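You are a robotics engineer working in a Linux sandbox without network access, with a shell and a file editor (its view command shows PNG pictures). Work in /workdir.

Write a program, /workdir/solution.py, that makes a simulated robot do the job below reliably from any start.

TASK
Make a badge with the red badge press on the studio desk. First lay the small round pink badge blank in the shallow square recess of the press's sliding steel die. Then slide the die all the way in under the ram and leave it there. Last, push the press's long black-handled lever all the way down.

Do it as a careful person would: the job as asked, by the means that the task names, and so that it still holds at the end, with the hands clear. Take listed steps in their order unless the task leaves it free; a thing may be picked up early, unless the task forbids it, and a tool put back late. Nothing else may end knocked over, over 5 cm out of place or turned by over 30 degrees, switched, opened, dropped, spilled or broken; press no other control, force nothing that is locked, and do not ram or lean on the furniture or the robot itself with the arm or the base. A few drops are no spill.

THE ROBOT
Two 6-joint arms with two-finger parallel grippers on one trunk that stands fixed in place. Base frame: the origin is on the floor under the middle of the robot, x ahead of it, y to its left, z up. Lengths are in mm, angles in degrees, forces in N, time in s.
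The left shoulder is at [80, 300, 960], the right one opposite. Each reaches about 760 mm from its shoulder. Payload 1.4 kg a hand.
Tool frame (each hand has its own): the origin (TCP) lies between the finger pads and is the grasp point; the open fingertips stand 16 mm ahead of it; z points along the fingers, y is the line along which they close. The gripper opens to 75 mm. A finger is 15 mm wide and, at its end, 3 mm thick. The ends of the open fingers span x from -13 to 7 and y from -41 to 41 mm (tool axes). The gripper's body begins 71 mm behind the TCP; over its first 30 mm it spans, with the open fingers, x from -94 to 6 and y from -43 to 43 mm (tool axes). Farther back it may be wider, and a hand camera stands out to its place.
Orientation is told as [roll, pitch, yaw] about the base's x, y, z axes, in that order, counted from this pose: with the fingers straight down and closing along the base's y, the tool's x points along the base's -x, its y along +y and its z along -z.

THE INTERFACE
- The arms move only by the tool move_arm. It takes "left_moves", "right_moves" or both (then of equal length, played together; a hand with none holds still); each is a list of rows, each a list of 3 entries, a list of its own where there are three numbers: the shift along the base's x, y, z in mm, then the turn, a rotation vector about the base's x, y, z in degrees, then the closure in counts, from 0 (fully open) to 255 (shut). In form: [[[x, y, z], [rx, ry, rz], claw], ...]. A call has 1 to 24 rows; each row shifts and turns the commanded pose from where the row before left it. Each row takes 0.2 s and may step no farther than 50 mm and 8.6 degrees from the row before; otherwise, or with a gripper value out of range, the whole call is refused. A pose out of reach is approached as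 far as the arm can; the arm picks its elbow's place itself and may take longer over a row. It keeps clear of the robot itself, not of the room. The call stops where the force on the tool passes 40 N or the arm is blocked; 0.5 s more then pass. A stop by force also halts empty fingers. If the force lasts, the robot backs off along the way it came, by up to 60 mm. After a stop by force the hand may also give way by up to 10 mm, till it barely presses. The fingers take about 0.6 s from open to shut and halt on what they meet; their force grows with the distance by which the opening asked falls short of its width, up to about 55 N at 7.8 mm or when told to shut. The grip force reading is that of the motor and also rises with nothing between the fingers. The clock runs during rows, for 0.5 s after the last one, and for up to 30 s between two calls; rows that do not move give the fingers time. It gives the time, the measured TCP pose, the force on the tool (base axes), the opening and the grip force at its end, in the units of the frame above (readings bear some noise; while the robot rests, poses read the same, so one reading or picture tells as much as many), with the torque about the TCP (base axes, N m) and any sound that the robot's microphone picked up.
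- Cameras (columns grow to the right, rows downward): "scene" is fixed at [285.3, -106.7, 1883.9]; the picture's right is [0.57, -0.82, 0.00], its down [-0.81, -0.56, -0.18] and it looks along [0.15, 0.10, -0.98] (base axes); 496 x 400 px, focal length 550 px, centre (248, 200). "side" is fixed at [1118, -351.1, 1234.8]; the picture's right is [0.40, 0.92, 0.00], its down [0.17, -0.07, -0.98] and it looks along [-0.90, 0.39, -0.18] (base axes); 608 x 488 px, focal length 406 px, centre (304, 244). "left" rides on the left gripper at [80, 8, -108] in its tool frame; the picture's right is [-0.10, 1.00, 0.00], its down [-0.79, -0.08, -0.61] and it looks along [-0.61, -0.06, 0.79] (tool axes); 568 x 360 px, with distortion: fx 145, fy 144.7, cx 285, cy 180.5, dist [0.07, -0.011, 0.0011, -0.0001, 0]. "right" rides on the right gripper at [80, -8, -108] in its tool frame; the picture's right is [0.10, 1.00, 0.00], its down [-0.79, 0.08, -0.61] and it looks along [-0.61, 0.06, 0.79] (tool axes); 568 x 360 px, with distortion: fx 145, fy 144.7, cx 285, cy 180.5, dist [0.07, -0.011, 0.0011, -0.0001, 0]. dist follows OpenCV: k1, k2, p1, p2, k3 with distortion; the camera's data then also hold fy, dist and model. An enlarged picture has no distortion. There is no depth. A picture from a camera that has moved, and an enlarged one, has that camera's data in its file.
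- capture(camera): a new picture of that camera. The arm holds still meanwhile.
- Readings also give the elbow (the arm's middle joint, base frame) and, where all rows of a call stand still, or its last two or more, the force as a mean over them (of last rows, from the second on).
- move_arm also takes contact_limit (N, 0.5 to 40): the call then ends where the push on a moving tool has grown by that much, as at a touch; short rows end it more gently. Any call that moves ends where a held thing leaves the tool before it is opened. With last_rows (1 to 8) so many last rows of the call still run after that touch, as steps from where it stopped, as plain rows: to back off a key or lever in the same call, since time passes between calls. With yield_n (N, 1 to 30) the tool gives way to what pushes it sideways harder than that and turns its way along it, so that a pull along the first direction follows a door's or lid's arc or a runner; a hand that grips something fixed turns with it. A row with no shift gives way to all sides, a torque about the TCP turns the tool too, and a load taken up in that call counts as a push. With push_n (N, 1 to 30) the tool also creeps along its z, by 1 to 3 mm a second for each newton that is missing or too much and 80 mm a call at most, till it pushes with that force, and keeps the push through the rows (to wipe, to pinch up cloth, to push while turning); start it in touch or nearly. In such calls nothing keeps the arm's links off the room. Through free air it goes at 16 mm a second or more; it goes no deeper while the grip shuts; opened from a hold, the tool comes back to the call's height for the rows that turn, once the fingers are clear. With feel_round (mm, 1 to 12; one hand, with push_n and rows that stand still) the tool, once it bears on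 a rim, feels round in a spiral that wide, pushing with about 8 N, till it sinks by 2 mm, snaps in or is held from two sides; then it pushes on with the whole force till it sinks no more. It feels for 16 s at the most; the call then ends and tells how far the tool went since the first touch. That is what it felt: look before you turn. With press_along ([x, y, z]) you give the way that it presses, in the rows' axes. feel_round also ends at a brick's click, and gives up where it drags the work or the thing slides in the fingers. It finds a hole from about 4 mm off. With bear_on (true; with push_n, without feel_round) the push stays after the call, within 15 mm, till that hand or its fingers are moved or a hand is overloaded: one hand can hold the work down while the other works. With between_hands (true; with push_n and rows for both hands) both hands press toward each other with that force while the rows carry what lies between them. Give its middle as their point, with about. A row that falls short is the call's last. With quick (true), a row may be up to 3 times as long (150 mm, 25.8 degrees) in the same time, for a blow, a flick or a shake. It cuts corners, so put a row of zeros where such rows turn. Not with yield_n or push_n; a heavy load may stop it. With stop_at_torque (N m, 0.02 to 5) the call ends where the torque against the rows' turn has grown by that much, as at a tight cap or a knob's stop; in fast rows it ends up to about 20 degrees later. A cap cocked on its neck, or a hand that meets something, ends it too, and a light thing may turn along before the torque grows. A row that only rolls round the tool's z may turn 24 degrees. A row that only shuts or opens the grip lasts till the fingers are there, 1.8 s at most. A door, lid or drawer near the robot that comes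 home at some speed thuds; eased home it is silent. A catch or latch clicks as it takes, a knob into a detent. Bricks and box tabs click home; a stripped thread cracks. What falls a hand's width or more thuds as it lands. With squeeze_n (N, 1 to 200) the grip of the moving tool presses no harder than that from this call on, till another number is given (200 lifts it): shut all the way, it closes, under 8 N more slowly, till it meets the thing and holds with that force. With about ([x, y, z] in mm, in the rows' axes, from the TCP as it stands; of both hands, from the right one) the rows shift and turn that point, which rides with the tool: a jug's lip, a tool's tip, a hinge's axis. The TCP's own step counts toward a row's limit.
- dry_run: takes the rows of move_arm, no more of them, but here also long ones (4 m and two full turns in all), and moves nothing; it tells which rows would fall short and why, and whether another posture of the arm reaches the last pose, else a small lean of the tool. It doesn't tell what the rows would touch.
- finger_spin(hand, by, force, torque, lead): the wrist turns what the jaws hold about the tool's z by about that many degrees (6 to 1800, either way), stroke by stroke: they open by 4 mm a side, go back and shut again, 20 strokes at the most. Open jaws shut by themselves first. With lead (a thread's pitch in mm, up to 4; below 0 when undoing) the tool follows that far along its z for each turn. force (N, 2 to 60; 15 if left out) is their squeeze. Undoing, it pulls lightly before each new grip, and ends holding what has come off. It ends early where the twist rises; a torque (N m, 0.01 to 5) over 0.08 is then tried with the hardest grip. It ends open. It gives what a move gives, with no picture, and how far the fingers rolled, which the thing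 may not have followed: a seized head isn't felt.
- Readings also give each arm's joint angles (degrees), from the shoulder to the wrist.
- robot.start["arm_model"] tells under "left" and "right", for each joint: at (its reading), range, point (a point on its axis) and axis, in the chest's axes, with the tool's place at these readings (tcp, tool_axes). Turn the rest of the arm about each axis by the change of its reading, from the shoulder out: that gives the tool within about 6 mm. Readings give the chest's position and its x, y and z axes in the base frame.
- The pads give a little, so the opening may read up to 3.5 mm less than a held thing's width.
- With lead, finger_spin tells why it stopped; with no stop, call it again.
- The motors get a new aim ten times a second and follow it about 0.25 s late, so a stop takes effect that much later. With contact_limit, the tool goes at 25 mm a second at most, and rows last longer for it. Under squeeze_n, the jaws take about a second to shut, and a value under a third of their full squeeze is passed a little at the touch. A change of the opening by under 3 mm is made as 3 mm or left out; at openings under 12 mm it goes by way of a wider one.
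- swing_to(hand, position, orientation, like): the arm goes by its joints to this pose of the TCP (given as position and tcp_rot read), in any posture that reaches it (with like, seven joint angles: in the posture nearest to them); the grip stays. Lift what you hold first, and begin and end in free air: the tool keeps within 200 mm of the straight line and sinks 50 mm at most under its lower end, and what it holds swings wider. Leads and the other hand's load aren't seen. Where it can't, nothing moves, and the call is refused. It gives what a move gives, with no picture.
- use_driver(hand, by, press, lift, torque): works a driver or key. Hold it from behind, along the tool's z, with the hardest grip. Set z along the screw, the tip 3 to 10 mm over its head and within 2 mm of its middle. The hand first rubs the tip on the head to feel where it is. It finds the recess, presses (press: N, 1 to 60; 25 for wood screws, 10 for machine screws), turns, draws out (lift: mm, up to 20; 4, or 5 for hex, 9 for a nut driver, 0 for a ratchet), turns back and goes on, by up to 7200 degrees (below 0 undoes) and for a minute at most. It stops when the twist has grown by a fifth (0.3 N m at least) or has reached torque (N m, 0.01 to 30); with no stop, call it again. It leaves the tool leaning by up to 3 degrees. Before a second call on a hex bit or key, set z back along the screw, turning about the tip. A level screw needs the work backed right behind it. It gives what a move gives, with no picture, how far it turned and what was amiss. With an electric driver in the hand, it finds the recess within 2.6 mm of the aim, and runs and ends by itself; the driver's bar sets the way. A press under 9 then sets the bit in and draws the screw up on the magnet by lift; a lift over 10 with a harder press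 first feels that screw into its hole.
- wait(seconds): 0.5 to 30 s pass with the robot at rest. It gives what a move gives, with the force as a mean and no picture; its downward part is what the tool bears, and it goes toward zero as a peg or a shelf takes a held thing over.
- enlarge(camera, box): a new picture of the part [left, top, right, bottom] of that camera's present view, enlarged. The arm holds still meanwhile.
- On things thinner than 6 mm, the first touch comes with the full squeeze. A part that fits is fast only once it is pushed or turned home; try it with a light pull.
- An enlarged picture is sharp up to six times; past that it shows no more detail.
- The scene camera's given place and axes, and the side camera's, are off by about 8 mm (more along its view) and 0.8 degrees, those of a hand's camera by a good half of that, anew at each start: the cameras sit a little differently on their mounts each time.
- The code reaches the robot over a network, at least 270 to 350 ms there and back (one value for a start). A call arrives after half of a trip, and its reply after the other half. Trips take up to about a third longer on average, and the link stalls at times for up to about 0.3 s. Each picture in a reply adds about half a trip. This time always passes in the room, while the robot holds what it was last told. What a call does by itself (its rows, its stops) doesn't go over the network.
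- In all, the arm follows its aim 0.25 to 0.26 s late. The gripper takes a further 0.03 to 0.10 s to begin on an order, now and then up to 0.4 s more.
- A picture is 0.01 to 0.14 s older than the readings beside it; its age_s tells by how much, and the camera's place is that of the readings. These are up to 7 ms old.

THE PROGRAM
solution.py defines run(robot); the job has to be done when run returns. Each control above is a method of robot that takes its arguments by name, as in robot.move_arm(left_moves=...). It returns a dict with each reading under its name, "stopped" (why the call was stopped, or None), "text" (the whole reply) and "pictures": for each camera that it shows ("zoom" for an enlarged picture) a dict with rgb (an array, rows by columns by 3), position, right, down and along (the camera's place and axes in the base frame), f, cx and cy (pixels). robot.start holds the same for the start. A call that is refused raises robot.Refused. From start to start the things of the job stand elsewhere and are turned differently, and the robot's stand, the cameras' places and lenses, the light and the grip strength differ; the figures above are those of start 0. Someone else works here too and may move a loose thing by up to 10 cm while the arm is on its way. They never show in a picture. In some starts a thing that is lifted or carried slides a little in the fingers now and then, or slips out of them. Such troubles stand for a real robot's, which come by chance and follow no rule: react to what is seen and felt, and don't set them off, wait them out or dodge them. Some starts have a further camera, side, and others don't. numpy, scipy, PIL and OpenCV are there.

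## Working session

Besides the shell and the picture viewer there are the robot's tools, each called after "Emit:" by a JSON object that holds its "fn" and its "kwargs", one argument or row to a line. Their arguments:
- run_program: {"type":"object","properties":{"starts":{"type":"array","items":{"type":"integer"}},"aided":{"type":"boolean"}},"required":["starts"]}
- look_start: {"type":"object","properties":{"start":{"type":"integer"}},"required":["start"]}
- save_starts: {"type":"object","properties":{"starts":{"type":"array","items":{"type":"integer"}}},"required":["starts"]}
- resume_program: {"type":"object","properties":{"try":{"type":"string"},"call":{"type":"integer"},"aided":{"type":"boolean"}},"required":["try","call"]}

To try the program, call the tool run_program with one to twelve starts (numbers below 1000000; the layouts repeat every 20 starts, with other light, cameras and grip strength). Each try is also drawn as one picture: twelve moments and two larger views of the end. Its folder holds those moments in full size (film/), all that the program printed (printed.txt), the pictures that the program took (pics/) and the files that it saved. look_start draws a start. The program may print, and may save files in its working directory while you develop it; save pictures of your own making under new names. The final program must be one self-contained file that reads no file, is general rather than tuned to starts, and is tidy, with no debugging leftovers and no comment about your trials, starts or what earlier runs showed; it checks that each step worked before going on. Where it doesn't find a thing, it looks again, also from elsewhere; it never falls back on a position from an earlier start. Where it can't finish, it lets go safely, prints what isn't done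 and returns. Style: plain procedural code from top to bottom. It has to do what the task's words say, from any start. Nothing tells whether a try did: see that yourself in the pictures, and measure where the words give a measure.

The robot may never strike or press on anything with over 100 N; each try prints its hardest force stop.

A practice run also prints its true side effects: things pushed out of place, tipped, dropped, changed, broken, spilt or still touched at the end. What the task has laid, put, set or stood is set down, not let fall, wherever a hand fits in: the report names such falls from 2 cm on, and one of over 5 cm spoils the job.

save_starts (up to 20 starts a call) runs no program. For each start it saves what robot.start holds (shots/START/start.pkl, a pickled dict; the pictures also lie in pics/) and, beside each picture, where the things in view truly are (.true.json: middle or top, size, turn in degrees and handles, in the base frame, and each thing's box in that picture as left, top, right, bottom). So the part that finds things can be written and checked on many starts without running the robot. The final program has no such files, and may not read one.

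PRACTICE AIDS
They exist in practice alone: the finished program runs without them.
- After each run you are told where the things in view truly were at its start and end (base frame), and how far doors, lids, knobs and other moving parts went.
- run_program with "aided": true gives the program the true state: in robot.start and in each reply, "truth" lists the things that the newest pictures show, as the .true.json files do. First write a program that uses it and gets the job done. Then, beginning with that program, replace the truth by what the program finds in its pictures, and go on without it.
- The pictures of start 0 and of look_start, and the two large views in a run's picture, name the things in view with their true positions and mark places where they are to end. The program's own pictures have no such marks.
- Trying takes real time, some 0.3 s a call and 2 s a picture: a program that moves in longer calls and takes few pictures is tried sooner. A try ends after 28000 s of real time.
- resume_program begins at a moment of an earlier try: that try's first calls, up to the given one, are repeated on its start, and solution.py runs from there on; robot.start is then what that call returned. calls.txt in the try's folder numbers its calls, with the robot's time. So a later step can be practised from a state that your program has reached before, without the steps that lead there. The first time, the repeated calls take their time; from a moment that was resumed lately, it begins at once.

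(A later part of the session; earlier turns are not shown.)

```bash
cd /workdir && ls runs | tail -5 && for d in runs/058_start*; do echo == $d; grep -E 'grip|handle|station|stop|bear|down|!!' $d/out.txt | tail -60 | cut -c1-220; done
```

```text
056_start300
057_start304
058_start300
058_start311
058_start322
== runs/058_start300
#90 handle was [567.50 -88.62 1123.00]
#91 handle now [569.27 -88.79 1118.88] skew [1.27 0.20 -1.14]
#96 grip left [-18.59 36.23 375.45] 21.90 elbow 49.10
#97 station force 2.00 behind [6.60 5.37] [2.61 -5.06 3.80] [4.42 -2.46 2.58]
#98 station force 2.72 behind [2.68 2.62] [0.86 -3.86 0.51] [2.34 -2.73 0.20]
#99 station force 3.04 behind [-1.95 -1.68] [-0.75 -2.50 -3.45] [2.03 -1.25 -3.93]
#100 station force 2.82 behind [2.01 2.73] [1.19 -4.65 -0.24] [4.28 -4.72 -0.79]
#101 station force 3.10 behind [3.33 3.07] [1.36 -4.73 1.56] [4.60 -5.55 -0.15]
#102 station force 3.49 behind [3.01 2.74] [0.91 -4.56 1.74] [4.51 -6.85 -0.13]
#103 station force 3.83 behind [3.80 3.90] [0.15 -4.17 3.10] [4.96 -6.86 1.77]
#104 station force 4.29 behind [5.45 4.84] [-0.95 -3.51 5.22] [4.98 -6.63 3.54]
#105 station force 4.91 behind [2.32 0.40] [-3.15 -1.55 2.40] [3.14 -6.52 -0.05]
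#106 stop force 7.07 behind [-6.45 -8.66] [-4.35 -0.95 -6.30] [2.04 -5.92 -9.05]
#107 stop force 9.07 behind [-11.97 -14.50] [-4.55 -0.45 -11.80] [2.64 -6.32 -14.95]
#108 stop force 11.07 behind [-15.14 -15.66] [-4.45 1.35 -14.90] [2.84 -6.82 -16.15]
#109 stop force 13.07 behind [-30.55 -17.77] [-6.75 8.35 -29.90] [3.84 -7.72 -18.35]
#110 stop force 15.07 behind [-46.77 -23.80] [-10.75 14.05 -45.70] [6.24 -10.72 -24.65]
#110 down False False
#117 handle was [516.27 -139.22 1123.00]
#118 handle now [503.76 -139.92 1129.28] skew [1.50 -0.11 1.66]
#122 grip right [-27.93 -24.98 364.85] 23.60 elbow 47.40
#124 handle was [567.50 -88.62 1123.00]
#125 handle now [566.48 -87.17 1118.98] skew [1.39 0.24 -0.57]
#128 grip left [-19.92 36.27 375.04] 21.90 elbow 47.80
#129 station force 2.00 behind [5.89 9.75] [7.69 -3.94 -0.51] [5.81 -3.79 7.07]
#130 station force 2.94 behind [2.81 8.40] [5.74 -3.15 -2.10] [6.23 -2.85 5.49]
#131 station force 3.61 behind [-0.84 6.08] [4.14 -1.68 -4.26] [5.02 -2.88 3.36]
#132 station force 3.93 behind [-2.36 5.68] [3.07 -1.33 -4.75] [4.57 -3.75 3.01]
#133 station force 4.12 behind [-4.01 5.31] [1.85 -0.91 -5.45] [4.39 -4.37 2.84]
#134 station force 4.20 behind [-1.62 8.25] [1.69 -1.04 -2.47] [5.10 -6.27 5.76]
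#135 station force 4.60 behind [1.52 12.05] [0.84 -0.65 1.29] [4.94 -7.68 10.06]
#136 station force 5.41 behind [1.29 10.88] [-1.37 1.20 1.61] [3.96 -7.05 9.73]
#137 station force 6.14 behind [-1.50 6.52] [-3.86 2.27 -1.22] [2.33 -6.14 6.14]
#138 stop force 8.45 behind [-12.27 -4.57] [-5.96 4.27 -11.82] [0.73 -5.14 -4.86]
#139 stop force 10.45 behind [-21.14 -14.08] [-6.96 5.17 -20.62] [0.53 -4.84 -14.36]
#140 stop force 12.45 behind [-23.38 -18.52] [-6.96 6.17 -22.82] [3.23 -7.44 -19.06]
#141 stop force 14.45 behind [-24.89 -19.89] [-6.96 6.37 -24.32] [3.43 -7.74 -20.46]
#142 stop force 16.45 behind [-27.67 -22.79] [-6.96 8.27 -27.02] [4.33 -8.94 -23.46]
#142 down False False
#149 handle was [516.27 -139.22 1123.00]
#150 handle now [503.56 -139.76 1129.52] skew [1.52 -0.09 1.76]
#153 grip right [-28.09 -27.64 369.40] 23.80 elbow 46.50
#155 handle was [567.50 -88.62 1123.00]
#156 handle now [566.17 -86.82 1118.73] skew [1.40 0.25 -0.52]
#159 grip left [-19.95 35.33 375.20] 21.90 elbow 48.10
#160 station force 2.00 behind [5.79 7.45] [4.29 -3.90 2.15] [4.62 -2.93 5.23]
#161 station force 2.79 behind [4.13 6.53] [3.54 -3.80 0.75] [5.14 -2.70 3.75]
#162 station force 3.43 behind [0.65 2.90] [1.53 -2.13 -1.20] [3.32 -2.42 0.52]
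#163 station force 3.65 behind [-1.31 1.46] [0.47 -2.09 -2.69] [2.97 -2.99 -0.94]
#164 station force 3.66 behind [-2.37 1.05] [-0.06 -1.87 -3.30] [3.30 -3.71 -1.31]
#165 station force 3.58 behind [2.20 6.53] [0.59 -3.00 1.38] [4.81 -6.21 4.02]
#166 station force 4.10 behind [4.01 7.72] [0.13 -2.51 3.64] [4.95 -6.42 5.82]
#167 station force 4.80 behind [3.63 6.92] [-1.88 -1.15 3.77] [3.57 -6.79 5.79]
#168 station force 5.44 behind [1.72 3.79] [-4.17 0.41 1.94] [1.93 -6.68 3.40]
#169 stop force 7.77 behind [-7.48 -5.99] [-5.87 1.41 -7.16] [0.63 -5.68 -6.30]
#170 stop force 9.77 behind [-11.50 -11.41] [-5.77 2.01 -11.16] [1.63 -6.18 -11.80]
#171 stop force 11.77 behind [-13.62 -12.47] [-5.67 2.71 -13.26] [1.73 -6.78 -12.90]
#172 stop force 13.77 behind [-17.92 -13.91] [-5.77 4.91 -17.46] [2.23 -7.58 -14.40]
#173 stop force 15.77 behind [-36.75 -22.43] [-11.37 11.51 -35.76] [5.93 -11.58 -23.30]
#173 down False False
== runs/058_start311
#68 stop force 7.07 behind [0.78] [-1.77 -0.67 1.40]
#69 stop force 9.07 behind [0.28] [-1.37 -0.97 2.20]
#79 handle was [587.22 -143.71 1124.41]
#80 handle now [586.82 -134.18 1128.04] skew [-2.01 -0.80 3.95]
#85 grip right [-29.72 -22.38 370.89] 24.10 elbow 46.60
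#87 handle was [638.14 -92.81 1124.41]
#88 handle now [638.14 -92.81 1124.41] skew [1.59 -0.12 -0.60]
#92 grip left [-16.81 36.26 379.51] 22.10 elbow 46.90
#93 station force 2.00 behind [8.06 8.58] [6.73 -2.86 4.48] [6.17 -2.21 6.27]
#94 station force 3.00 behind [8.51 8.58] [5.38 -3.05 6.07] [5.14 -2.99 6.37]
#95 station force 4.02 behind [2.81 3.33] [2.75 -0.31 1.88] [2.91 -1.86 1.59]
#96 station force 4.39 behind [-1.64 -0.68] [0.82 0.92 -1.89] [0.53 -2.08 -1.97]
#97 station force 4.25 behind [4.10 5.00] [2.60 -0.74 3.41] [2.53 -4.09 3.25]
#98 station force 4.80 behind [1.27 0.42] [0.73 0.75 1.37] [1.86 -3.12 -0.90]
#99 station force 4.90 behind [-0.01 -0.43] [-0.39 1.87 0.43] [1.72 -4.08 -1.56]
#100 station force 4.87 behind [2.28 2.78] [-0.67 2.25 2.65] [1.85 -4.81 2.03]
#101 station force 5.18 behind [6.66 6.40] [-1.85 3.53 6.92] [2.22 -5.37 6.06]
#102 stop force 7.96 behind [-5.86 -7.16] [-3.65 4.83 -5.48] [0.92 -4.67 -7.44]
#103 stop force 9.96 behind [-18.44 -18.55] [-5.05 7.83 -17.88] [2.82 -6.77 -19.04]
#104 stop force 11.96 behind [-24.90 -25.46] [-5.95 10.53 -24.18] [6.42 -11.07 -26.34]
#104 down False False
#111 handle was [587.22 -143.71 1124.41]
#112 handle now [586.59 -134.10 1128.15] skew [-2.11 -0.82 3.87]
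#116 grip right [-30.07 -22.42 373.17] 24.10 elbow 47.70
#118 handle was [638.14 -92.81 1124.41]
#119 handle now [638.14 -92.81 1124.41] skew [1.59 -0.12 -0.60]
#125 grip left [-18.44 36.05 380.11] 22.30 elbow 47.70
#126 station force 2.00 behind [4.48 2.67] [4.45 0.06 3.26] [1.37 1.09 3.87]
#127 station force 2.43 behind [8.23 5.24] [5.00 -2.13 6.56] [1.74 0.31 6.27]
#128 station force 3.24 behind [7.17 5.29] [4.48 -1.39 5.87] [1.31 0.74 6.39]
#129 station force 3.99 behind [-0.72 -1.52] [1.24 1.14 -0.90] [-2.77 2.02 0.33]
#130 station force 3.85 behind [6.20 7.15] [3.52 -0.82 5.39] [-1.07 -1.19 7.95]
#131 station force 4.65 behind [5.04 7.13] [2.36 -0.03 4.75] [-0.74 -0.82 7.60]
#132 station force 5.38 behind [-1.89 1.77] [0.13 2.59 -1.49] [-2.28 -0.68 2.14]
#133 station force 5.37 behind [2.41 8.02] [-0.05 2.47 2.74] [-1.75 -1.81 8.13]
#134 station force 6.00 behind [4.95 10.86] [-1.13 4.15 5.21] [-1.58 -2.17 10.86]
#135 stop force 8.95 behind [-6.98 -1.62] [-3.23 5.45 -6.59] [-2.88 -1.17 -1.54]
#136 stop force 10.95 behind [-18.76 -9.85] [-4.53 8.45 -18.19] [-2.58 -1.87 -9.84]
#137 stop force 12.95 behind [-28.82 -15.29] [-7.53 11.45 -27.99] [-0.58 -5.17 -15.54]
#138   !! ['stopped in row 4 (left hand): the arm was blocked; the commanded pose is now the measured one']
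#138 down False False
#145 handle was [587.22 -143.71 1124.41]
#146 handle now [586.83 -134.65 1128.19] skew [-2.03 -0.76 3.93]
#151 grip right [-30.20 -21.63 371.14] 24.40 elbow 46.60
#153 handle was [638.14 -92.81 1124.41]
#154 handle now [638.14 -92.81 1124.41] skew [1.59 -0.12 -0.60]
#157 grip left [-19.36 36.97 379.21] 22.50 elbow 48.90
#158 station force 2.00 behind [8.37 7.65] [7.21 -2.29 5.03] [5.17 -1.61 6.17]
#159 station force 2.96 behind [9.08 8.14] [5.76 -2.28 7.12] [5.64 -1.59 6.37]
#160 station force 3.99 behind [2.63 2.33] [2.64 0.47 2.13] [3.31 -0.96 0.59]
#161 station force 4.29 behind [-5.22 -5.20] [-0.60 3.29 -4.44] [1.33 0.62 -6.47]
#162 station force 3.67 behind [5.05 5.12] [2.98 -0.37 4.46] [4.33 -3.79 2.85]
#163 station force 4.28 behind [4.59 4.23] [2.42 0.22 4.32] [3.76 -5.22 2.10]
#164 station force 4.81 behind [-0.76 -0.98] [-0.00 2.44 -0.32] [2.82 -4.18 -2.36]
#165 station force 4.70 behind [4.14 3.94] [0.31 2.93 4.50] [3.85 -5.21 2.93]
#166 station force 5.19 behind [4.38 3.71] [-1.66 4.50 4.68] [2.72 -4.97 3.36]
#167 stop force 7.67 behind [-4.54 -6.05] [-3.26 5.70 -4.12] [1.72 -4.27 -6.34]
#168 stop force 9.67 behind [-15.02 -19.45] [-4.36 6.90 -14.52] [3.22 -6.27 -19.94]
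#169 stop force 11.67 behind [-23.01 -27.68] [-5.56 10.00 -22.32] [7.82 -11.47 -28.64]
#169 down False False
== runs/058_start322
#80 station force 2.00 behind [8.67] [5.53 1.78 6.86]
#81 station force 3.04 behind [12.05] [6.89 2.01 10.08]
#82 station force 4.49 behind [14.81] [7.34 2.34 13.04]
#83 station force 6.26 behind [9.12] [4.44 2.26 7.99]
#84 station force 7.36 behind [4.78] [3.84 2.48 3.42]
#85 station force 7.93 behind [5.67] [5.03 2.70 4.14]
#86 station force 8.61 behind [7.50] [6.74 3.01 5.95]
#87 station force 9.51 behind [8.46] [7.57 3.52 7.31]
#88 station force 10.53 behind [8.16] [8.29 3.33 7.62]
#89 stop force 13.51 behind [2.72] [7.59 3.13 2.22]
#90 stop force 15.51 behind [-1.56] [6.29 3.33 -1.98]
#91 stop force 17.51 behind [-8.71] [5.29 3.03 -9.08]
#92 stop force 19.51 behind [-17.95] [4.29 3.53 -18.28]
#93 stop force 21.51 behind [-22.30] [6.39 3.53 -22.78]
#94 stop force 23.51 behind [-25.37] [9.79 3.43 -26.08]
#94 down False False
#100 handle was [413.74 264.48 1129.76]
#101 handle now [410.78 278.15 1124.67] skew [1.25 -1.84 -0.71]
#106 grip right [-31.85 -21.85 379.05] 28.80 elbow 46.80
#110 handle was [413.61 336.48 1129.76]
#111 handle now [408.92 337.78 1133.64] skew [2.26 -1.47 -0.44]
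#115 grip left [-17.91 37.50 374.08] 21.60 elbow 124.60
#116 station force 2.00 behind [6.23] [5.37 2.23 3.31]
#117 station force 2.75 behind [9.09] [6.63 2.56 6.23]
#118 station force 3.84 behind [10.23] [5.98 2.99 8.30]
#119 station force 5.07 behind [12.59] [6.07 2.81 11.05]
#120 station force 6.58 behind [6.86] [4.57 2.93 5.38]
#121 station force 7.40 behind [7.02] [5.27 3.85 5.50]
#122 station force 8.24 behind [6.93] [6.17 3.86 5.50]
#123 station force 9.07 behind [6.95] [7.61 3.97 5.77]
#124 station force 9.91 behind [8.75] [10.43 3.78 8.08]
#125 stop force 12.96 behind [3.27] [9.03 3.68 2.68]
#126 stop force 14.96 behind [-0.68] [8.13 3.68 -1.22]
#127 stop force 16.96 behind [-8.53] [7.13 3.58 -9.02]
#128 stop force 18.96 behind [-16.88] [6.03 4.08 -17.32]
#129 stop force 20.96 behind [-22.28] [7.33 4.38 -22.82]
#130 stop force 22.96 behind [-24.34] [7.93 3.68 -24.92]
#131 stop force 24.96 behind [-25.06] [9.13 3.68 -25.72]
#131 down False False
#137 handle was [413.74 264.48 1129.76]
#138 handle now [410.88 278.24 1124.84] skew [1.24 -1.79 -0.67]
#142 grip right [-30.66 -25.74 376.68] 30.20 elbow 48.30
#146 handle was [413.61 336.48 1129.76]
#147 handle now [409.70 337.82 1134.20] skew [2.22 -1.40 -0.44]
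#151 grip left [-18.69 36.36 373.42] 21.60 elbow 124.30
#152 station force 2.00 behind [7.78] [6.09 2.09 4.86]
#153 station force 2.93 behind [9.43] [6.35 2.62 6.98]
#154 station force 4.07 behind [12.46] [7.00 1.95 10.34]
#155 station force 5.56 behind [11.75] [6.19 2.57 9.99]
#156 station force 6.97 behind [5.16] [4.09 2.49 3.72]
#157 station force 7.59 behind [5.32] [5.39 3.11 3.64]
#158 station force 8.23 behind [7.12] [6.39 3.52 5.65]
#159 station force 9.08 behind [5.50] [7.53 3.73 4.31]
#160 station force 9.74 behind [6.52] [7.75 3.54 6.02]
#161 stop force 12.53 behind [2.47] [6.85 3.54 2.02]
#162 stop force 14.53 behind [-2.48] [5.95 3.74 -2.88]
#163 stop force 16.53 behind [-11.58] [4.15 3.64 -11.88]
#164 stop force 18.53 behind [-19.07] [4.05 3.64 -19.38]
#165 stop force 20.53 behind [-25.07] [8.25 3.94 -25.68]
#165 down False False
```

```bash
cd /workdir && wc -l see.py act.py && cat act.py
```

```text
  486 see.py
  839 act.py
 1325 total


# ---------------------------------------------------------------- the arm

def new_arm(robot, hand):
    """What is known of one arm. Its skew is the rotation from the tool's true orientation to the one that is read."""
    model = robot.start['arm_model'][hand]
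    joints = [number for number, axis in enumerate(model['axis']) if any(axis)]
    chest = np.array(robot.start['chest position']), np.array(robot.start['chest axes']).T
    u, _, vt = np.linalg.svd(chest[1] @ np.array(model['tool_axes']).T)
    arm = {'hand': hand, 'side': 1 if hand == 'left' else -1, 'joints': joints,
           'angles': np.array(model['at'])[joints], 'limits': np.array(model['range'])[joints],
           'points': place(chest, np.array(model['point'])[joints]),
           'axes': unit(np.array(model['axis'])[joints] @ chest[1].T), 'home': (place(chest, model['tcp']), u @ vt),
           'claw': 0, 'skew': np.eye(3), 'lens': robot.start['pictures'][hand], 'lens shift': None, 'failed yaws': []}
    take_readings(arm, robot.start)
    arm['aim'] = arm['read']
    eye = eye_of(arm['lens'])
    arm['mount'] = local(arm['read'], eye[0]), arm['read'][1].T @ eye[1]
    return arm


def take_readings(arm, reply):
    hand = arm['hand']
    rotation = Rotation.from_euler('xyz', reply[hand + '_tcp_rot'], degrees=True).as_matrix() @ DOWNWARD
    arm['read'] = np.array(reply[hand + '_position'], float), rotation
    arm['posture'] = np.array(reply[hand + '_joint angles'], float)[arm['joints']]
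    arm['width'], arm['push'] = reply[hand + '_gripper_width'], -np.array(reply[hand + '_contact_force'])


def tool_of(arm):
    return arm['read'][0], arm['skew'].T @ arm['read'][1]


def chain(arm, angles):
    """The tool's pose and the joints' points and axes at these joint angles."""
    link, points, axes = (np.zeros(3), np.eye(3)), [], []
    spins = Rotation.from_rotvec(arm['axes'] * (angles - arm['angles'])[:, None], degrees=True).as_matrix()
    for point, axis, spin in zip(arm['points'], arm['axes'], spins):
        points.append(place(link, point))
        axes.append(link[1] @ axis)
        link = place(link, point - spin @ point), link[1] @ spin
    return (place(link, arm['home'][0]), link[1] @ arm['home'][1]), np.array(points), np.array(axes)


def arm_hulls(arm):
    """Corners of convex shapes that hold the arm's links, its hand and the hand's camera."""
    ball = 75 * np.vstack([np.eye(3), -np.eye(3)])
    points = np.vstack([chain(arm, arm['posture'])[1], place(arm['read'], arm['mount'][0])])
    hand = np.vstack([points[-2] + ball, place(arm['read'], np.vstack(hand_hulls(arm['width'])))])
    return [np.vstack([a + ball, b + ball]) for a, b in zip(points, points[1:])] + [hand]


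def bearing_to(arm, point):
    return heading(point - arm['points'][0])


def joint_angles(arm, pose, margin):
    """The joint angles for a pose, this far within their limits; None where it is out of reach."""
    angles = arm['angles'].copy()
    angles[0] += arm['axes'][0][2] * (bearing_to(arm, pose[0]) - bearing_to(arm, arm['home'][0]))
    low, high = arm['limits'][:, 0] + margin, arm['limits'][:, 1] - margin
    low[2] = STRETCHED + 4 * margin
    for _ in range(30):
        tool, points, axes = chain(arm, angles)
        error = np.r_[pose[0] - tool[0], 200 * np.radians(twist(arm['skew'] @ pose[1] @ tool[1].T))]
        if length(error) < .2:
            return angles
        jacobian = np.c_[np.cross(axes, tool[0] - points), 200 * axes].T
        step = np.degrees(np.linalg.solve(jacobian.T @ jacobian + 25 * np.eye(6), jacobian.T @ error))
        angles = np.clip(angles + step * min(1, 25 / np.abs(step).max()), low, high)
    return None


def leaning(yaw, pitch, roll=0.):
    """The tool's orientation with the fingers leaning from straight down by pitch, toward the heading yaw."""
    return turn([0, 0, yaw]) @ turn([0, -pitch, 0]) @ DOWNWARD @ turn([0, 0, roll])


def with_tip_at(point, rotation):
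    return point - rotation @ TIP, rotation


def shifted(pose, shift):
    return pose[0] + shift, pose[1]


def least_pitch(arm, pose_at, lowest, highest=90.):
    """The smallest pitch at which pose_at(pitch) is in easy reach, or failing that, in reach; else None."""
    for margin in (8., 6., 4.):
        for pitch in np.arange(lowest, highest + .1, 2.):
            if joint_angles(arm, pose_at(pitch), margin) is not None:
                return pitch
    return None


def within_reach(arm, aim):
    """The command, drawn toward the shoulder where it would stretch the arm."""
    inward = unit((arm['points'][0] - aim[0]) * [1, 1, 0])
    for pull in np.arange(0., 40., 2.):
        if joint_angles(arm, (aim[0] + pull * inward, arm['skew'].T @ aim[1]), 3.) is not None:
            return shifted(aim, pull * inward)
    return aim


def play(robot, arms, steps, stride=40., **options):
    """Takes the arms' commands together through steps of poses, as they are read. Returns whether they went on to the end."""
    rows = [[] for _ in arms]
    for aims in steps:
        aims = [within_reach(arm, aim) for arm, aim in zip(arms, aims)]
        changes = [(aim[0] - arm['aim'][0], twist(aim[1] @ arm['aim'][1].T)) for arm, aim in zip(arms, aims)]
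        count = int(max(max(length(shift) / stride, length(spin) / 7) for shift, spin in changes)) + 1
        for arm, aim, (shift, spin), own in zip(arms, aims, changes, rows):
            own += [[(shift / count).tolist(), (spin / count).tolist(), arm['claw']]] * count
            arm['aim'] = aim
    for first in range(0, len(rows[0]), 24):
        reply = robot.move_arm(**{arm['hand'] + '_moves': own[first:first + 24] for arm, own in zip(arms, rows)}, **options)
        for arm in arms:
            take_readings(arm, reply)
            if reply['stopped']:
                arm['aim'] = arm['read']
        if reply['stopped']:
            return False
    return True


def command(robot, arm, aims, width=None, stride=40., **options):
    if width is not None:
        arm['claw'] = int(np.clip(round((75 - width) * 3.4), 0, 255))
    return play(robot, [arm], [[aim] for aim in aims], stride, **options)


def aim_for(arm, pose):
    """The command for a true pose, allowing for how the tool trails its command now."""
    return arm['aim'][0] + pose[0] - arm['read'][0], pose[1] @ tool_of(arm)[1].T @ arm['aim'][1]


def nudged(arm, shift, slope=0.):
    """The command changed by the least turn of the joints that shifts the fingertips and slopes the line between them."""
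    tool, points, axes = chain(arm, arm['posture'])
    jacobian = np.c_[np.radians(np.cross(axes, place(tool, TIP) - points)), np.cross(axes, tool[1][:, 1]) @ UP].T
    after = chain(arm, arm['posture'] + np.linalg.pinv(jacobian) @ np.r_[shift, slope])[0]
    return arm['aim'][0] + after[0] - tool[0], after[1] @ tool[1].T @ arm['aim'][1]


def move(robot, arm, poses, width=None, stride=40., within=None):
    """Goes through true poses; with within, it corrects the last one until it is that near."""
    went = command(robot, arm, [aim_for(arm, pose) for pose in poses], width, stride)
    for _ in range(3):
        if went and within and length(arm['read'][0] - poses[-1][0]) > within:
            went = command(robot, arm, [aim_for(arm, poses[-1])], stride=stride)
    return went


def set_fingers(robot, arm, width, **options):
    return command(robot, arm, [arm['aim']], width, **options)


def land(robot, arm, aim):
    """Comes down on a commanded pose from the same side in every joint, so that their friction acts alike each time."""
    here, off = chain(arm, arm['posture'])[0], chain(arm, arm['posture'] + DETOUR)[0]
    shift, spin = off[0] - here[0], twist(off[1] @ here[1].T)
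    way = [(aim[0] + share * shift, turn(share * spin) @ aim[1]) for share in (1, 1, 1, .8, .6, .4, .2, 0, 0, 0)]
    return command(robot, arm, [shifted(arm['aim'], 14 * UP)] + way)


def travel(robot, arm, press, pose, width):
    """Goes to a pose in free air, above the die and its knob and round the front of the press's head."""
    frame, rotation = press['frame'], tool_of(arm)[1]
    here, there = local(frame, tool_of(arm)[0]), local(frame, pose[0])
    start, end = np.maximum(here, [-np.inf, -np.inf, 95]), np.maximum(there, [-np.inf, -np.inf, 95])
    way = [(start, rotation), (end, pose[1])]
    if any(u > -90 and abs(v) < 110 for u, v, _ in np.linspace(start, end, 20)):
        front = [-100, np.inf, np.inf]
        way[1:1] = [(np.minimum(start, front), rotation), (np.minimum(end, front), pose[1])]
    went = move(robot, arm, [(place(frame, spot), turned) for spot, turned in way], width, within=8.)
    if went and there[2] < 95:
        went = move(robot, arm, [pose], stride=20., within=10.)
    note('travel', there, 'miss', tool_of(arm)[0] - pose[0], 'elbow', arm['posture'][2])
    return went


def book_trail(arm):
    """Books how the tool trails its command while it bears no load."""
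    arm['trail'] = arm['aim'][0] - arm['read'][0], arm['read'][1].T @ arm['aim'][1]


def pressing_aim(arm, angles, point, force):
    """The command under which the soft joints keep these angles while the hand puts that force on a point."""
    tool, points, axes = chain(arm, angles)
    give = np.degrees(np.cross(axes, point - points) @ force / STIFFNESS)
    lag = length(np.radians(give) @ np.cross(axes, tool[0] - points))
    bent = chain(arm, angles + give / max(np.abs(give).max() / MOST_GIVE, lag / MOST_LAG, 1))[0]
    return bent[0] + arm['trail'][0], bent[1] @ arm['trail'][1]


def push_toward(robot, arms, stations, force, stride, rests=0):
    """Pushes each arm toward its station (tool pose, point of contact, way, thrust per newton along that way).

    Returns how far each hand stays behind its station; None if the arms were stopped or cannot reach it."""
    postures = [joint_angles(arm, station[0], 0.) for arm, station in zip(arms, stations)]
    if any(angles is None for angles in postures):
        return None
    aims = [pressing_aim(arm, angles, point, force * thrust)
            for arm, angles, (_, point, _, thrust) in zip(arms, postures, stations)]
    if not play(robot, arms, [aims] * (1 + rests), stride):
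        return None
    return np.array([(pose[0] - arm['read'][0]) @ way for arm, (pose, _, way, _) in zip(arms, stations)])


def push_home(robot, arms, track, slack, most):
    """Pushes a handle along a track, which has a station for each arm at each step, until it stands at its stop.

    The force grows, up to most, where the hands fall behind. Returns whether they came to a stand within slack
    of the last step and stayed there under a harder push."""
    force, stalls = 2., 0
    for arm in arms:
        book_trail(arm)
    for stations in track:
        behind = push_toward(robot, arms, stations, force, 20.)
        note('station', 'force', force, 'behind', behind, *[arm['read'][0] - station[0][0] for arm, station in zip(arms, stations)])
        if behind is None or behind.mean() < -1.5 * slack:
            return False
        force = np.clip(force + np.clip(.12 * behind.mean(), -2, 3), 0, most - 6)
    while (stalls < 3 or force < most / 2) and force < most and behind.mean() > -slack:
        force, before, leads = force + 2, behind.mean(), np.maximum(4 - behind, 0)
        ahead = [(shifted(pose, lead * way), point, way, thrust) for lead, (pose, point, way, thrust) in zip(leads, stations)]
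        behind = push_toward(robot, arms, ahead, force, 10., rests=2)
        if behind is None:
            return stalls > 0
        behind -= leads
        stalls = stalls + 1 if before - behind.mean() < slack / 12 and behind.mean() < slack else 0
        note('stop', 'force', force, 'behind', behind, *[arm['read'][0] - station[0][0] for arm, station in zip(arms, stations)])
    return stalls >= 3


# ---------------------------------------------------------------- looking

def enlarged(robot, camera, lens, eye, point, radius):
    """An enlarged picture of what lies within radius of a point."""
    size = np.array(lens['rgb'].shape[1::-1])
    centre = pixels(lens, eye, point)
    extent = length(pixels(lens, eye, point + radius * eye[1].T[:2]) - centre).max()
    half = size * np.clip(extent / size[1], 1 / 12, 1 / 2)
    centre = np.clip(centre, half, size - half)
    box = [int(round(edge)) for edge in np.r_[centre - half, centre + half]]
    return dict(robot.enlarge(camera=camera, box=box)['pictures']['zoom'])


def hand_eye(arm):
    """The true pose of the hand's camera."""
    tool = tool_of(arm)
    shift = 0 if arm['lens shift'] is None else arm['lens shift']
    return place(tool, arm['mount'][0] + shift), tool[1] @ arm['mount'][1]


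def hand_picture(robot, arm, point, radius):
    """An enlarged picture from the hand's camera, with the fingers marked as hidden, and the camera's pose."""
    picture = enlarged(robot, arm['hand'], arm['lens'], hand_eye(arm), point, radius)
    position, axes = eye_of(picture)
    rotation = axes @ arm['mount'][1].T
    arm['read'] = position - rotation @ arm['mount'][0], rotation
    margin = int((5 if arm['lens shift'] is None else 1) * picture['f'] / 145)
    cover(picture, hand_eye(arm), [place(tool_of(arm), hull) for hull in hand_hulls(arm['width'])], margin)
    return picture, hand_eye(arm)


def straighten(arm, rotation, point):
    """Books a rotation that the hand's camera wrongly sees as the arm's skew, and corrects a point seen with it."""
    arm['skew'] = turn(twist(arm['skew'] @ rotation))
    return arm['read'][0] + rotation.T @ (point - arm['read'][0])


def find_press(robot, arms):
    """Finds the press and what stands round it with the fixed cameras, drawing the hands back if they are in the way."""
    for attempt, palest in enumerate((.14, .24, .09)):
        pictures = [dict(robot.capture(camera=camera)['pictures'][camera])
                    for camera in ('scene', 'side')[:attempt + 1] if camera in robot.start['pictures']]
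        for picture in pictures:
            frame, slide, share = press_from_afar(picture, palest)
            note('afar', frame[0], share)
            if share > .7 - .08 * attempt:
                frame = frame[0], turn([0, 0, heading(frame[1][:, 0])])
                clutter = clutter_in(pictures[0], frame, [hull for arm in arms for hull in arm_hulls(arm)])
                return {'frame': frame, 'frame from afar': frame, 'slide': slide, 'clutter': clutter, 'surveyed': False}
        for arm in arms:
            move(robot, arm, [shifted(tool_of(arm), [-50, 50 * arm['side'], 20])])
    raise RuntimeError('the press was not found')


def look_at_press(robot, arm, press, rough=False, blank=None):
    """Measures the press, and with it the arm's skew, with the hand's camera. Returns whether the model fitted."""
    frame = press['frame']
    target = place(frame, [(-70 if rough else -95) + press['slide'] * .4, 0, 30])
    picture, eye = hand_picture(robot, arm, target, 125 if rough else 82)
    if blank is not None:
        cover(picture, eye, [circle(blank, UP, 23., np.arange(12) * np.pi / 6)], 6)
< truncated lines 301-564 >
...hat lies flat is raked by its far rim; one that leans on the press is pushed off by its raised edge."""
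    spot = local(press['frame'], centre)
    side = np.sign(spot[1])
    if length(normal[:2]) < .12:
        way = np.array([-60, side * np.clip(135 - abs(spot[1]), 0, 40), 0])
        start, end, gap = spot + [26, 2 * side, 0], spot + way + [20, 0, -BLANK_HEIGHT], 20
    else:
        across = min(abs(spot[1]) - 42, 23)
        way = np.array([np.sqrt(24 ** 2 - across ** 2), side * across, 0])
        start, end, gap = spot - way + 3 * UP, spot + 1.2 * way, 0
    points, yaw = place(press['frame'], np.linspace(start, end, 8)), die_yaw(arm, press) + 18 * arm['side']
    farthest = max(points, key=lambda point: length(point - arm['points'][0]))
    pitch = least_pitch(arm, lambda pitch: with_tip_at(farthest, leaning(yaw, pitch)), 28., 66.)
    if pitch is None:
        raise RuntimeError('the blank lies out of reach')
    poses = [with_tip_at(point, leaning(yaw, pitch)) for point in points]
    move(robot, arm, [shifted(poses[0], 35 * UP), shifted(poses[0], 12 * UP)], gap, 15., within=2.)
    note('draw from', local(press['frame'], place(tool_of(arm), TIP)), 'for', start, 'blank', spot)
    book_trail(arm)
    aims = [pressing_aim(arm, joint_angles(arm, pose, 0.), pose[0], -4 * UP) for pose in poses]
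    command(robot, arm, aims[:1], stride=8.)
    note('draw down', local(press['frame'], place(tool_of(arm), TIP)))
    command(robot, arm, aims[1:], stride=8.)
    note('draw to', local(press['frame'], place(tool_of(arm), TIP)))
    command(robot, arm, [shifted(arm['aim'], 60 * UP)], stride=15.)
    return spot + .8 * way


def pick_up(robot, arm, press, centre, normal):
    """Takes the blank by its rim and lifts it a little. Returns where it is in tool axes, or None."""
    grip = straddle(robot, arm, press, centre, normal)
    if grip is None:
        return None
    set_fingers(robot, arm, 0, squeeze_n=15)
    note('closed', arm['width'])
    if arm['width'] > 30:
        move(robot, arm, [shifted(tool_of(arm), 16 * UP)], stride=8., within=7.)
    return held_blank(robot, arm, press, (grip[0] * [1, 0, 1], grip[1]))


def let_go(robot, arm, press):
    """Lowers whatever the fingers hold onto what lies below, opens them and lifts the hand."""
    if arm['claw'] == 255 and arm['width'] > 30:
        tip = local(press['frame'], place(tool_of(arm), TIP))
        above = tip + circle(50 * UP, UP, np.array([0., 22.]), np.arange(8) * np.pi / 4).reshape(-1, 3)
        drop = min(first_hit(press_parts(press['slide']), spot, -UP[None])[0][0] for spot in above) - 50
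        move(robot, arm, [shifted(tool_of(arm), -max(drop - 1, 0) * UP)], stride=8., within=3.)
    set_fingers(robot, arm, OPENING, squeeze_n=200)
    move(robot, arm, [shifted(tool_of(arm), 35 * UP)], stride=15.)


def carry_to_die(robot, arm, press):
    """Carries the blank low over the desk and in from the side of the press. Returns whether nothing stopped it."""
    frame, tool = press['frame'], tool_of(arm)
    u, v, _ = local(frame, place(tool, TIP))
    side = 1 if v > 0 else -1
    if abs(u) < 150 and abs(v) < 85:
        way = [[u, v, 56]]
    else:
        way = [[-115, 140 * side, 26], [-100, 128 * side, 50]]
        if u < 0 and abs(v) < 110:
            way.insert(0, [min(u, -190), 120 * side, 24])
    rotation = leaning(die_yaw(arm, press), np.degrees(np.arccos(-tool[1][2, 2])))
    over_die = [[-92, 60 * side, 57]] * (len(way) > 1) + [[DIE_U + press['slide'] - 5, 0, 57]]
    return (move(robot, arm, [with_tip_at(place(frame, spot), tool[1]) for spot in way], stride=20., within=6.)
            and move(robot, arm, [with_tip_at(place(frame, spot), rotation) for spot in over_die], stride=20.))


def set_in_recess(robot, arm, press, grip):
    """Lands the blank until it hangs just over the recess, and lets go. Returns whether it got that far."""
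    going, unclear = carry_to_die(robot, arm, press), 0
    for attempt in range(24):
        if not going or arm['width'] < 30 or unclear > 2:
            break
        held = held_blank(robot, arm, press, grip)
        if held is None or not look_at_press(robot, arm, press, blank=place(tool_of(arm), held[0])):
            going, unclear = move(robot, arm, [shifted(tool_of(arm), 10 * UP)], stride=10.), unclear + 1
            continue
        tool, grip = tool_of(arm), held
        error = off_recess(press, place(tool, grip[0]))[:2]
        gap = local(press['frame'], place(tool, TIP))[2] - DIE_TOP
        note('place error', error, 'gap', gap, 'slope', np.degrees(tool[1][2, 1]), 'elbow', arm['posture'][2])
        if np.abs(error).max() < .55 + .02 * attempt and gap < 4.2:
            set_fingers(robot, arm, OPENING)
            return True
        shift = press['frame'][1] @ np.r_[-error, (2.6 if attempt else 4.) - gap]
        gain = 1. if attempt < 2 or length(shift) > 4 else .55
        going = land(robot, arm, nudged(arm, gain * shift, -np.degrees(tool[1][2, 1]) * (attempt < 2)))
    return False


def lay_blank(robot, arm, press):
    """Finds the blank and lays it in the recess, again and again until it is seen to lie there."""
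    seen = find_blank(robot, arm, press)
    for _ in range(12):
        if seated(press, *seen):
            return
        if hemmed_in(press, seen[0]) or grasp_turn(arm, press, seen[0]) is None:
            spot = work_clear(robot, arm, press, *seen)
            seen = look_from_above(robot, arm, press, spot) or find_blank(robot, arm, press)
            continue
        grip, seen = pick_up(robot, arm, press, *seen), None
        laid = grip is not None and set_in_recess(robot, arm, press, grip)
        let_go(robot, arm, press)
        if laid and look_at_press(robot, arm, press):
            seen = look_at_blank(robot, arm, place(press['frame'], [RECESS_U + press['slide'], 0, DIE_TOP + 1]))
        seen = seen or find_blank(robot, arm, press)
    if not seated(press, *seen):
        raise RuntimeError('the blank does not come to lie in the recess')


# ---------------------------------------------------------------- the die and the lever

def knob_pose(arm, press, slide):
    """The tool's pose on the die's knob; a flat hand pushes best and stays clear of the press's head."""
    point = place(press['frame'], [KNOB_U + slide + 3, 0, KNOB_TOP - 14])

    def pose_at(pitch):
        return with_tip_at(point, leaning(heading(press['frame'][1][:, 0]), pitch))

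    far = length((point - arm['points'][0])[:2])
    pitch = least_pitch(arm, pose_at, max(30 + .14 * slide, min(far / 9, 54)), 64.)
    if pitch is None:
        raise RuntimeError('the knob is out of reach')
    return pose_at(pitch)


def slide_die(robot, arm, press):
    """Takes the die by its knob, pushes it against its stop and looks whether it stands there."""
    along = press['frame'][1][:, 0]
    for attempt in range(4):
        poses = [knob_pose(arm, press, slide) for slide in np.linspace(press['slide'], DIE_TRAVEL + 4, 7)]
        travel(robot, arm, press, shifted(poses[0], 32 * UP), 50)
        move(robot, arm, poses[:1], stride=10., within=3.)
        set_fingers(robot, arm, 0, squeeze_n=45)
        note('knob', arm['width'], local(press['frame'], place(tool_of(arm), TIP)))
        home = False
        if 9 < arm['width'] < 22:
            start = place(tool_of(arm), TIP)
            home = push_home(robot, [arm], [[(pose, pose[0], along, along)] for pose in poses[1:]], 14., 16.)
            note('home', home)
            press['slide'] = min(press['slide'] + (place(tool_of(arm), TIP) - start) @ along, DIE_TRAVEL)
            command(robot, arm, [pressing_aim(arm, arm['posture'], arm['read'][0], 2 * along)], stride=10.)
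        set_fingers(robot, arm, 50, squeeze_n=200)
        move(robot, arm, [shifted(tool_of(arm), 40 * UP - 40 * along)], stride=15.)
        if not survey(robot, arm, press):
            raise RuntimeError('the die cannot be seen')
        seen_home, felt_home = press['slide'] > DIE_TRAVEL - .6, home and press['slide'] > DIE_TRAVEL - 8
        if (seen_home and felt_home) or (attempt > 0 and (seen_home or felt_home)):
            return
    raise RuntimeError('the die does not go all the way in')


def lever_station(arm, press, rise):
    """The station of a hand on its end of the lever's handle; None if it is out of reach.

    The leading hand comes from the front; the other one comes from the side and leans away from it, toward the pivot.
    The thrust leans toward the line from the wrist to the handle, which spares the wrist's weak joints."""
    frame, side, swing = press['frame'], arm['side'], .6 * (rise - LEVER_DOWN)
    cosine, sine = np.cos(np.radians(rise)), np.sin(np.radians(rise))
    handle = place(frame, [PIVOT_U - LEVER_LENGTH * cosine, 36 * side, PIVOT_Z + LEVER_LENGTH * sine])

    def pose_at(pitch):
        own = leaning(0, pitch, -90 * side) if arm['leads'] else turn([0, 24 - swing, 0]) @ leaning(-90 * side, pitch)
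        return handle + GRIP_DEPTH * frame[1] @ own[:, 2], frame[1] @ own

    pitch = least_pitch(arm, pose_at, 36 + swing if arm['leads'] else 42., 100.)
    if pitch is None:
        return None
    pose, way = pose_at(pitch), frame[1] @ [-sine, 0, -cosine]
    line = unit(handle - place(pose, WRIST))
    return pose, handle, way, way + (line @ way) * (line - (line @ way) * way)


def lever_track(arm, press):
    """An arm's stations from the lever's rest to its lowest place; None if one of them is out of reach."""
    stations = [lever_station(arm, press, rise) for rise in np.linspace(LEVER_UP, LEVER_DOWN, 10)]
    return None if any(station is None for station in stations) else stations


def way_to_handle(arm, press, grip):
    """The poses on the way to a grip on the lever's handle: where the hand waits, and just short of the handle."""
    frame, before = press['frame'], shifted(grip, -75 * grip[1][:, 2])
    if arm['leads']:
        return [shifted(before, frame[1] @ [-70, 0, -70]), before]
    point, yaw = place(frame, [-70, 190 * arm['side'], 230]), heading(-arm['side'] * frame[1][:, 1])
    pitch = least_pitch(arm, lambda pitch: (point, leaning(yaw, pitch)), 10.) or 45.
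    return [(point, leaning(yaw, pitch)), shifted(before, 25 * arm['side'] * frame[1][:, 1])]


def take_handle(robot, arm, press):
    """Measures the press with the arm's own camera and grips its end of the handle lightly. Returns its track, or None."""
    press, track = dict(press), lever_track(arm, press)
    if track is None:
        return None
    way = way_to_handle(arm, press, track[0][0])
    move(robot, arm, way if arm['leads'] else way[:1], 70, within=5.)
    note('handle was', track[0][1])
    if look_at_press(robot, arm, press, rough=True):
        track = lever_track(arm, press) or track
    note('handle now', track[0][1], 'skew', twist(arm['skew']))
    way = way_to_handle(arm, press, track[0][0])
    if move(robot, arm, way[1:], within=8.) and move(robot, arm, [track[0][0]], stride=15., within=4.):
        set_fingers(robot, arm, 0, squeeze_n=15)
    note('grip', arm['hand'], local(press['frame'], arm['read'][0]), arm['width'], 'elbow', arm['posture'][2])
    if 12 < arm['width'] < 27:
        return track
    leave_handle(robot, arm, press, track)
    return None


def leave_handle(robot, arm, press, track):
    set_fingers(robot, arm, 70 if arm['leads'] else 50, squeeze_n=200)
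    waiting, before = way_to_handle(arm, press, track[0][0])
    move(robot, arm, [before, waiting], stride=20.)


def bear_down(robot, arms, stations):
    """Grips hard and presses the lever harder and harder on its stop. Returns whether the hands felt the full push."""
    play(robot, arms, [[arm['aim'] for arm in arms]] * 3, squeeze_n=200)
    for force in np.arange(14., 35., 2.5):
        held = [(tool_of(arm), place(tool_of(arm), [0, 0, -GRIP_DEPTH]), *station[2:]) for arm, station in zip(arms, stations)]
        if push_toward(robot, arms, held, force, 10., rests=3) is None:
            return False
        note('bear', force, *[arm['push'] @ stations[0][2] for arm in arms], *[arm['read'][0] - station[0][0] for arm, station in zip(arms, stations)], [arm['width'] for arm in arms])
        if sum(arm['push'] @ stations[0][2] for arm in arms) > FULL_PUSH:
            return True
    return False


def push_lever(robot, arm, press):
    """Takes the lever's handle with both hands, presses it down on its stop, eases it up again and lets go."""
    other, axes = arm['other'], press['frame'][1]
    move(robot, arm, [shifted(tool_of(arm), axes @ [-60, 0, 80])], 70)
    move(robot, other, [shifted(tool_of(other), 70 * UP)], 70)
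    for _ in range(3):
        holds = [(holder, track) for holder in (other, arm) if (track := take_handle(robot, holder, press))]
        arms, steps = [holder for holder, _ in holds], list(zip(*[track for _, track in holds]))
        down = bool(holds) and push_home(robot, arms, steps[1:], 25., 34. / len(arms))
        pressed = down and bear_down(robot, arms, steps[-1])
        note('down', down, pressed)
        back = [step for step in steps[:0:-1] if step[0][0][0][2] > arms[0]['read'][0][2]] + steps[:1]
        play(robot, arms, [[pressing_aim(holder, joint_angles(holder, station[0], 0.), station[1], 0 * UP)
                            for holder, station in zip(arms, step)] for step in back], 12., squeeze_n=15)
        for holder, track in holds[::-1]:
            note('back', holder['read'][0] - track[0][0][0])
            leave_handle(robot, holder, press, track)
        if pressed:
            return
    raise RuntimeError('the lever does not go all the way down')


# ---------------------------------------------------------------- the job

def choose_arm(robot, arms, press):
    """Takes the arm that faces the press squarely, and draws the other one back if it is in the way."""
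    middle, along = press['frame'][0], press['frame'][1][:, 0]
    arm, other = sorted(arms, key=lambda arm: -unit((middle - arm['points'][0]) * [1, 1, 0]) @ along)
    arm['leads'], other['leads'], arm['other'] = True, False, other
    if length(other['read'][0] - middle) < 480:
        move(robot, other, [shifted(tool_of(other), [-110, 170 * other['side'], 25])])
    return arm


def run(robot):
    steps = [(lay_blank, 'laying the blank in the recess'), (slide_die, 'sliding the die in'),
             (push_lever, 'pushing the lever down')]
    arms, arm = [new_arm(robot, hand) for hand in ('left', 'right')], None
    try:
        press = find_press(robot, arms)
        arm = choose_arm(robot, arms, press)
        while steps:
            steps[0][0](robot, arm, press)
            del steps[0]
        print('Done: the blank lies in the recess, the die is in and the lever has been all the way down.')
    except (RuntimeError, robot.Refused) as trouble:
        print('Not done: ' + ', '.join(name for _, name in steps) + f' ({trouble}).')
        if arm is not None:
            let_go(robot, arm, press)
```

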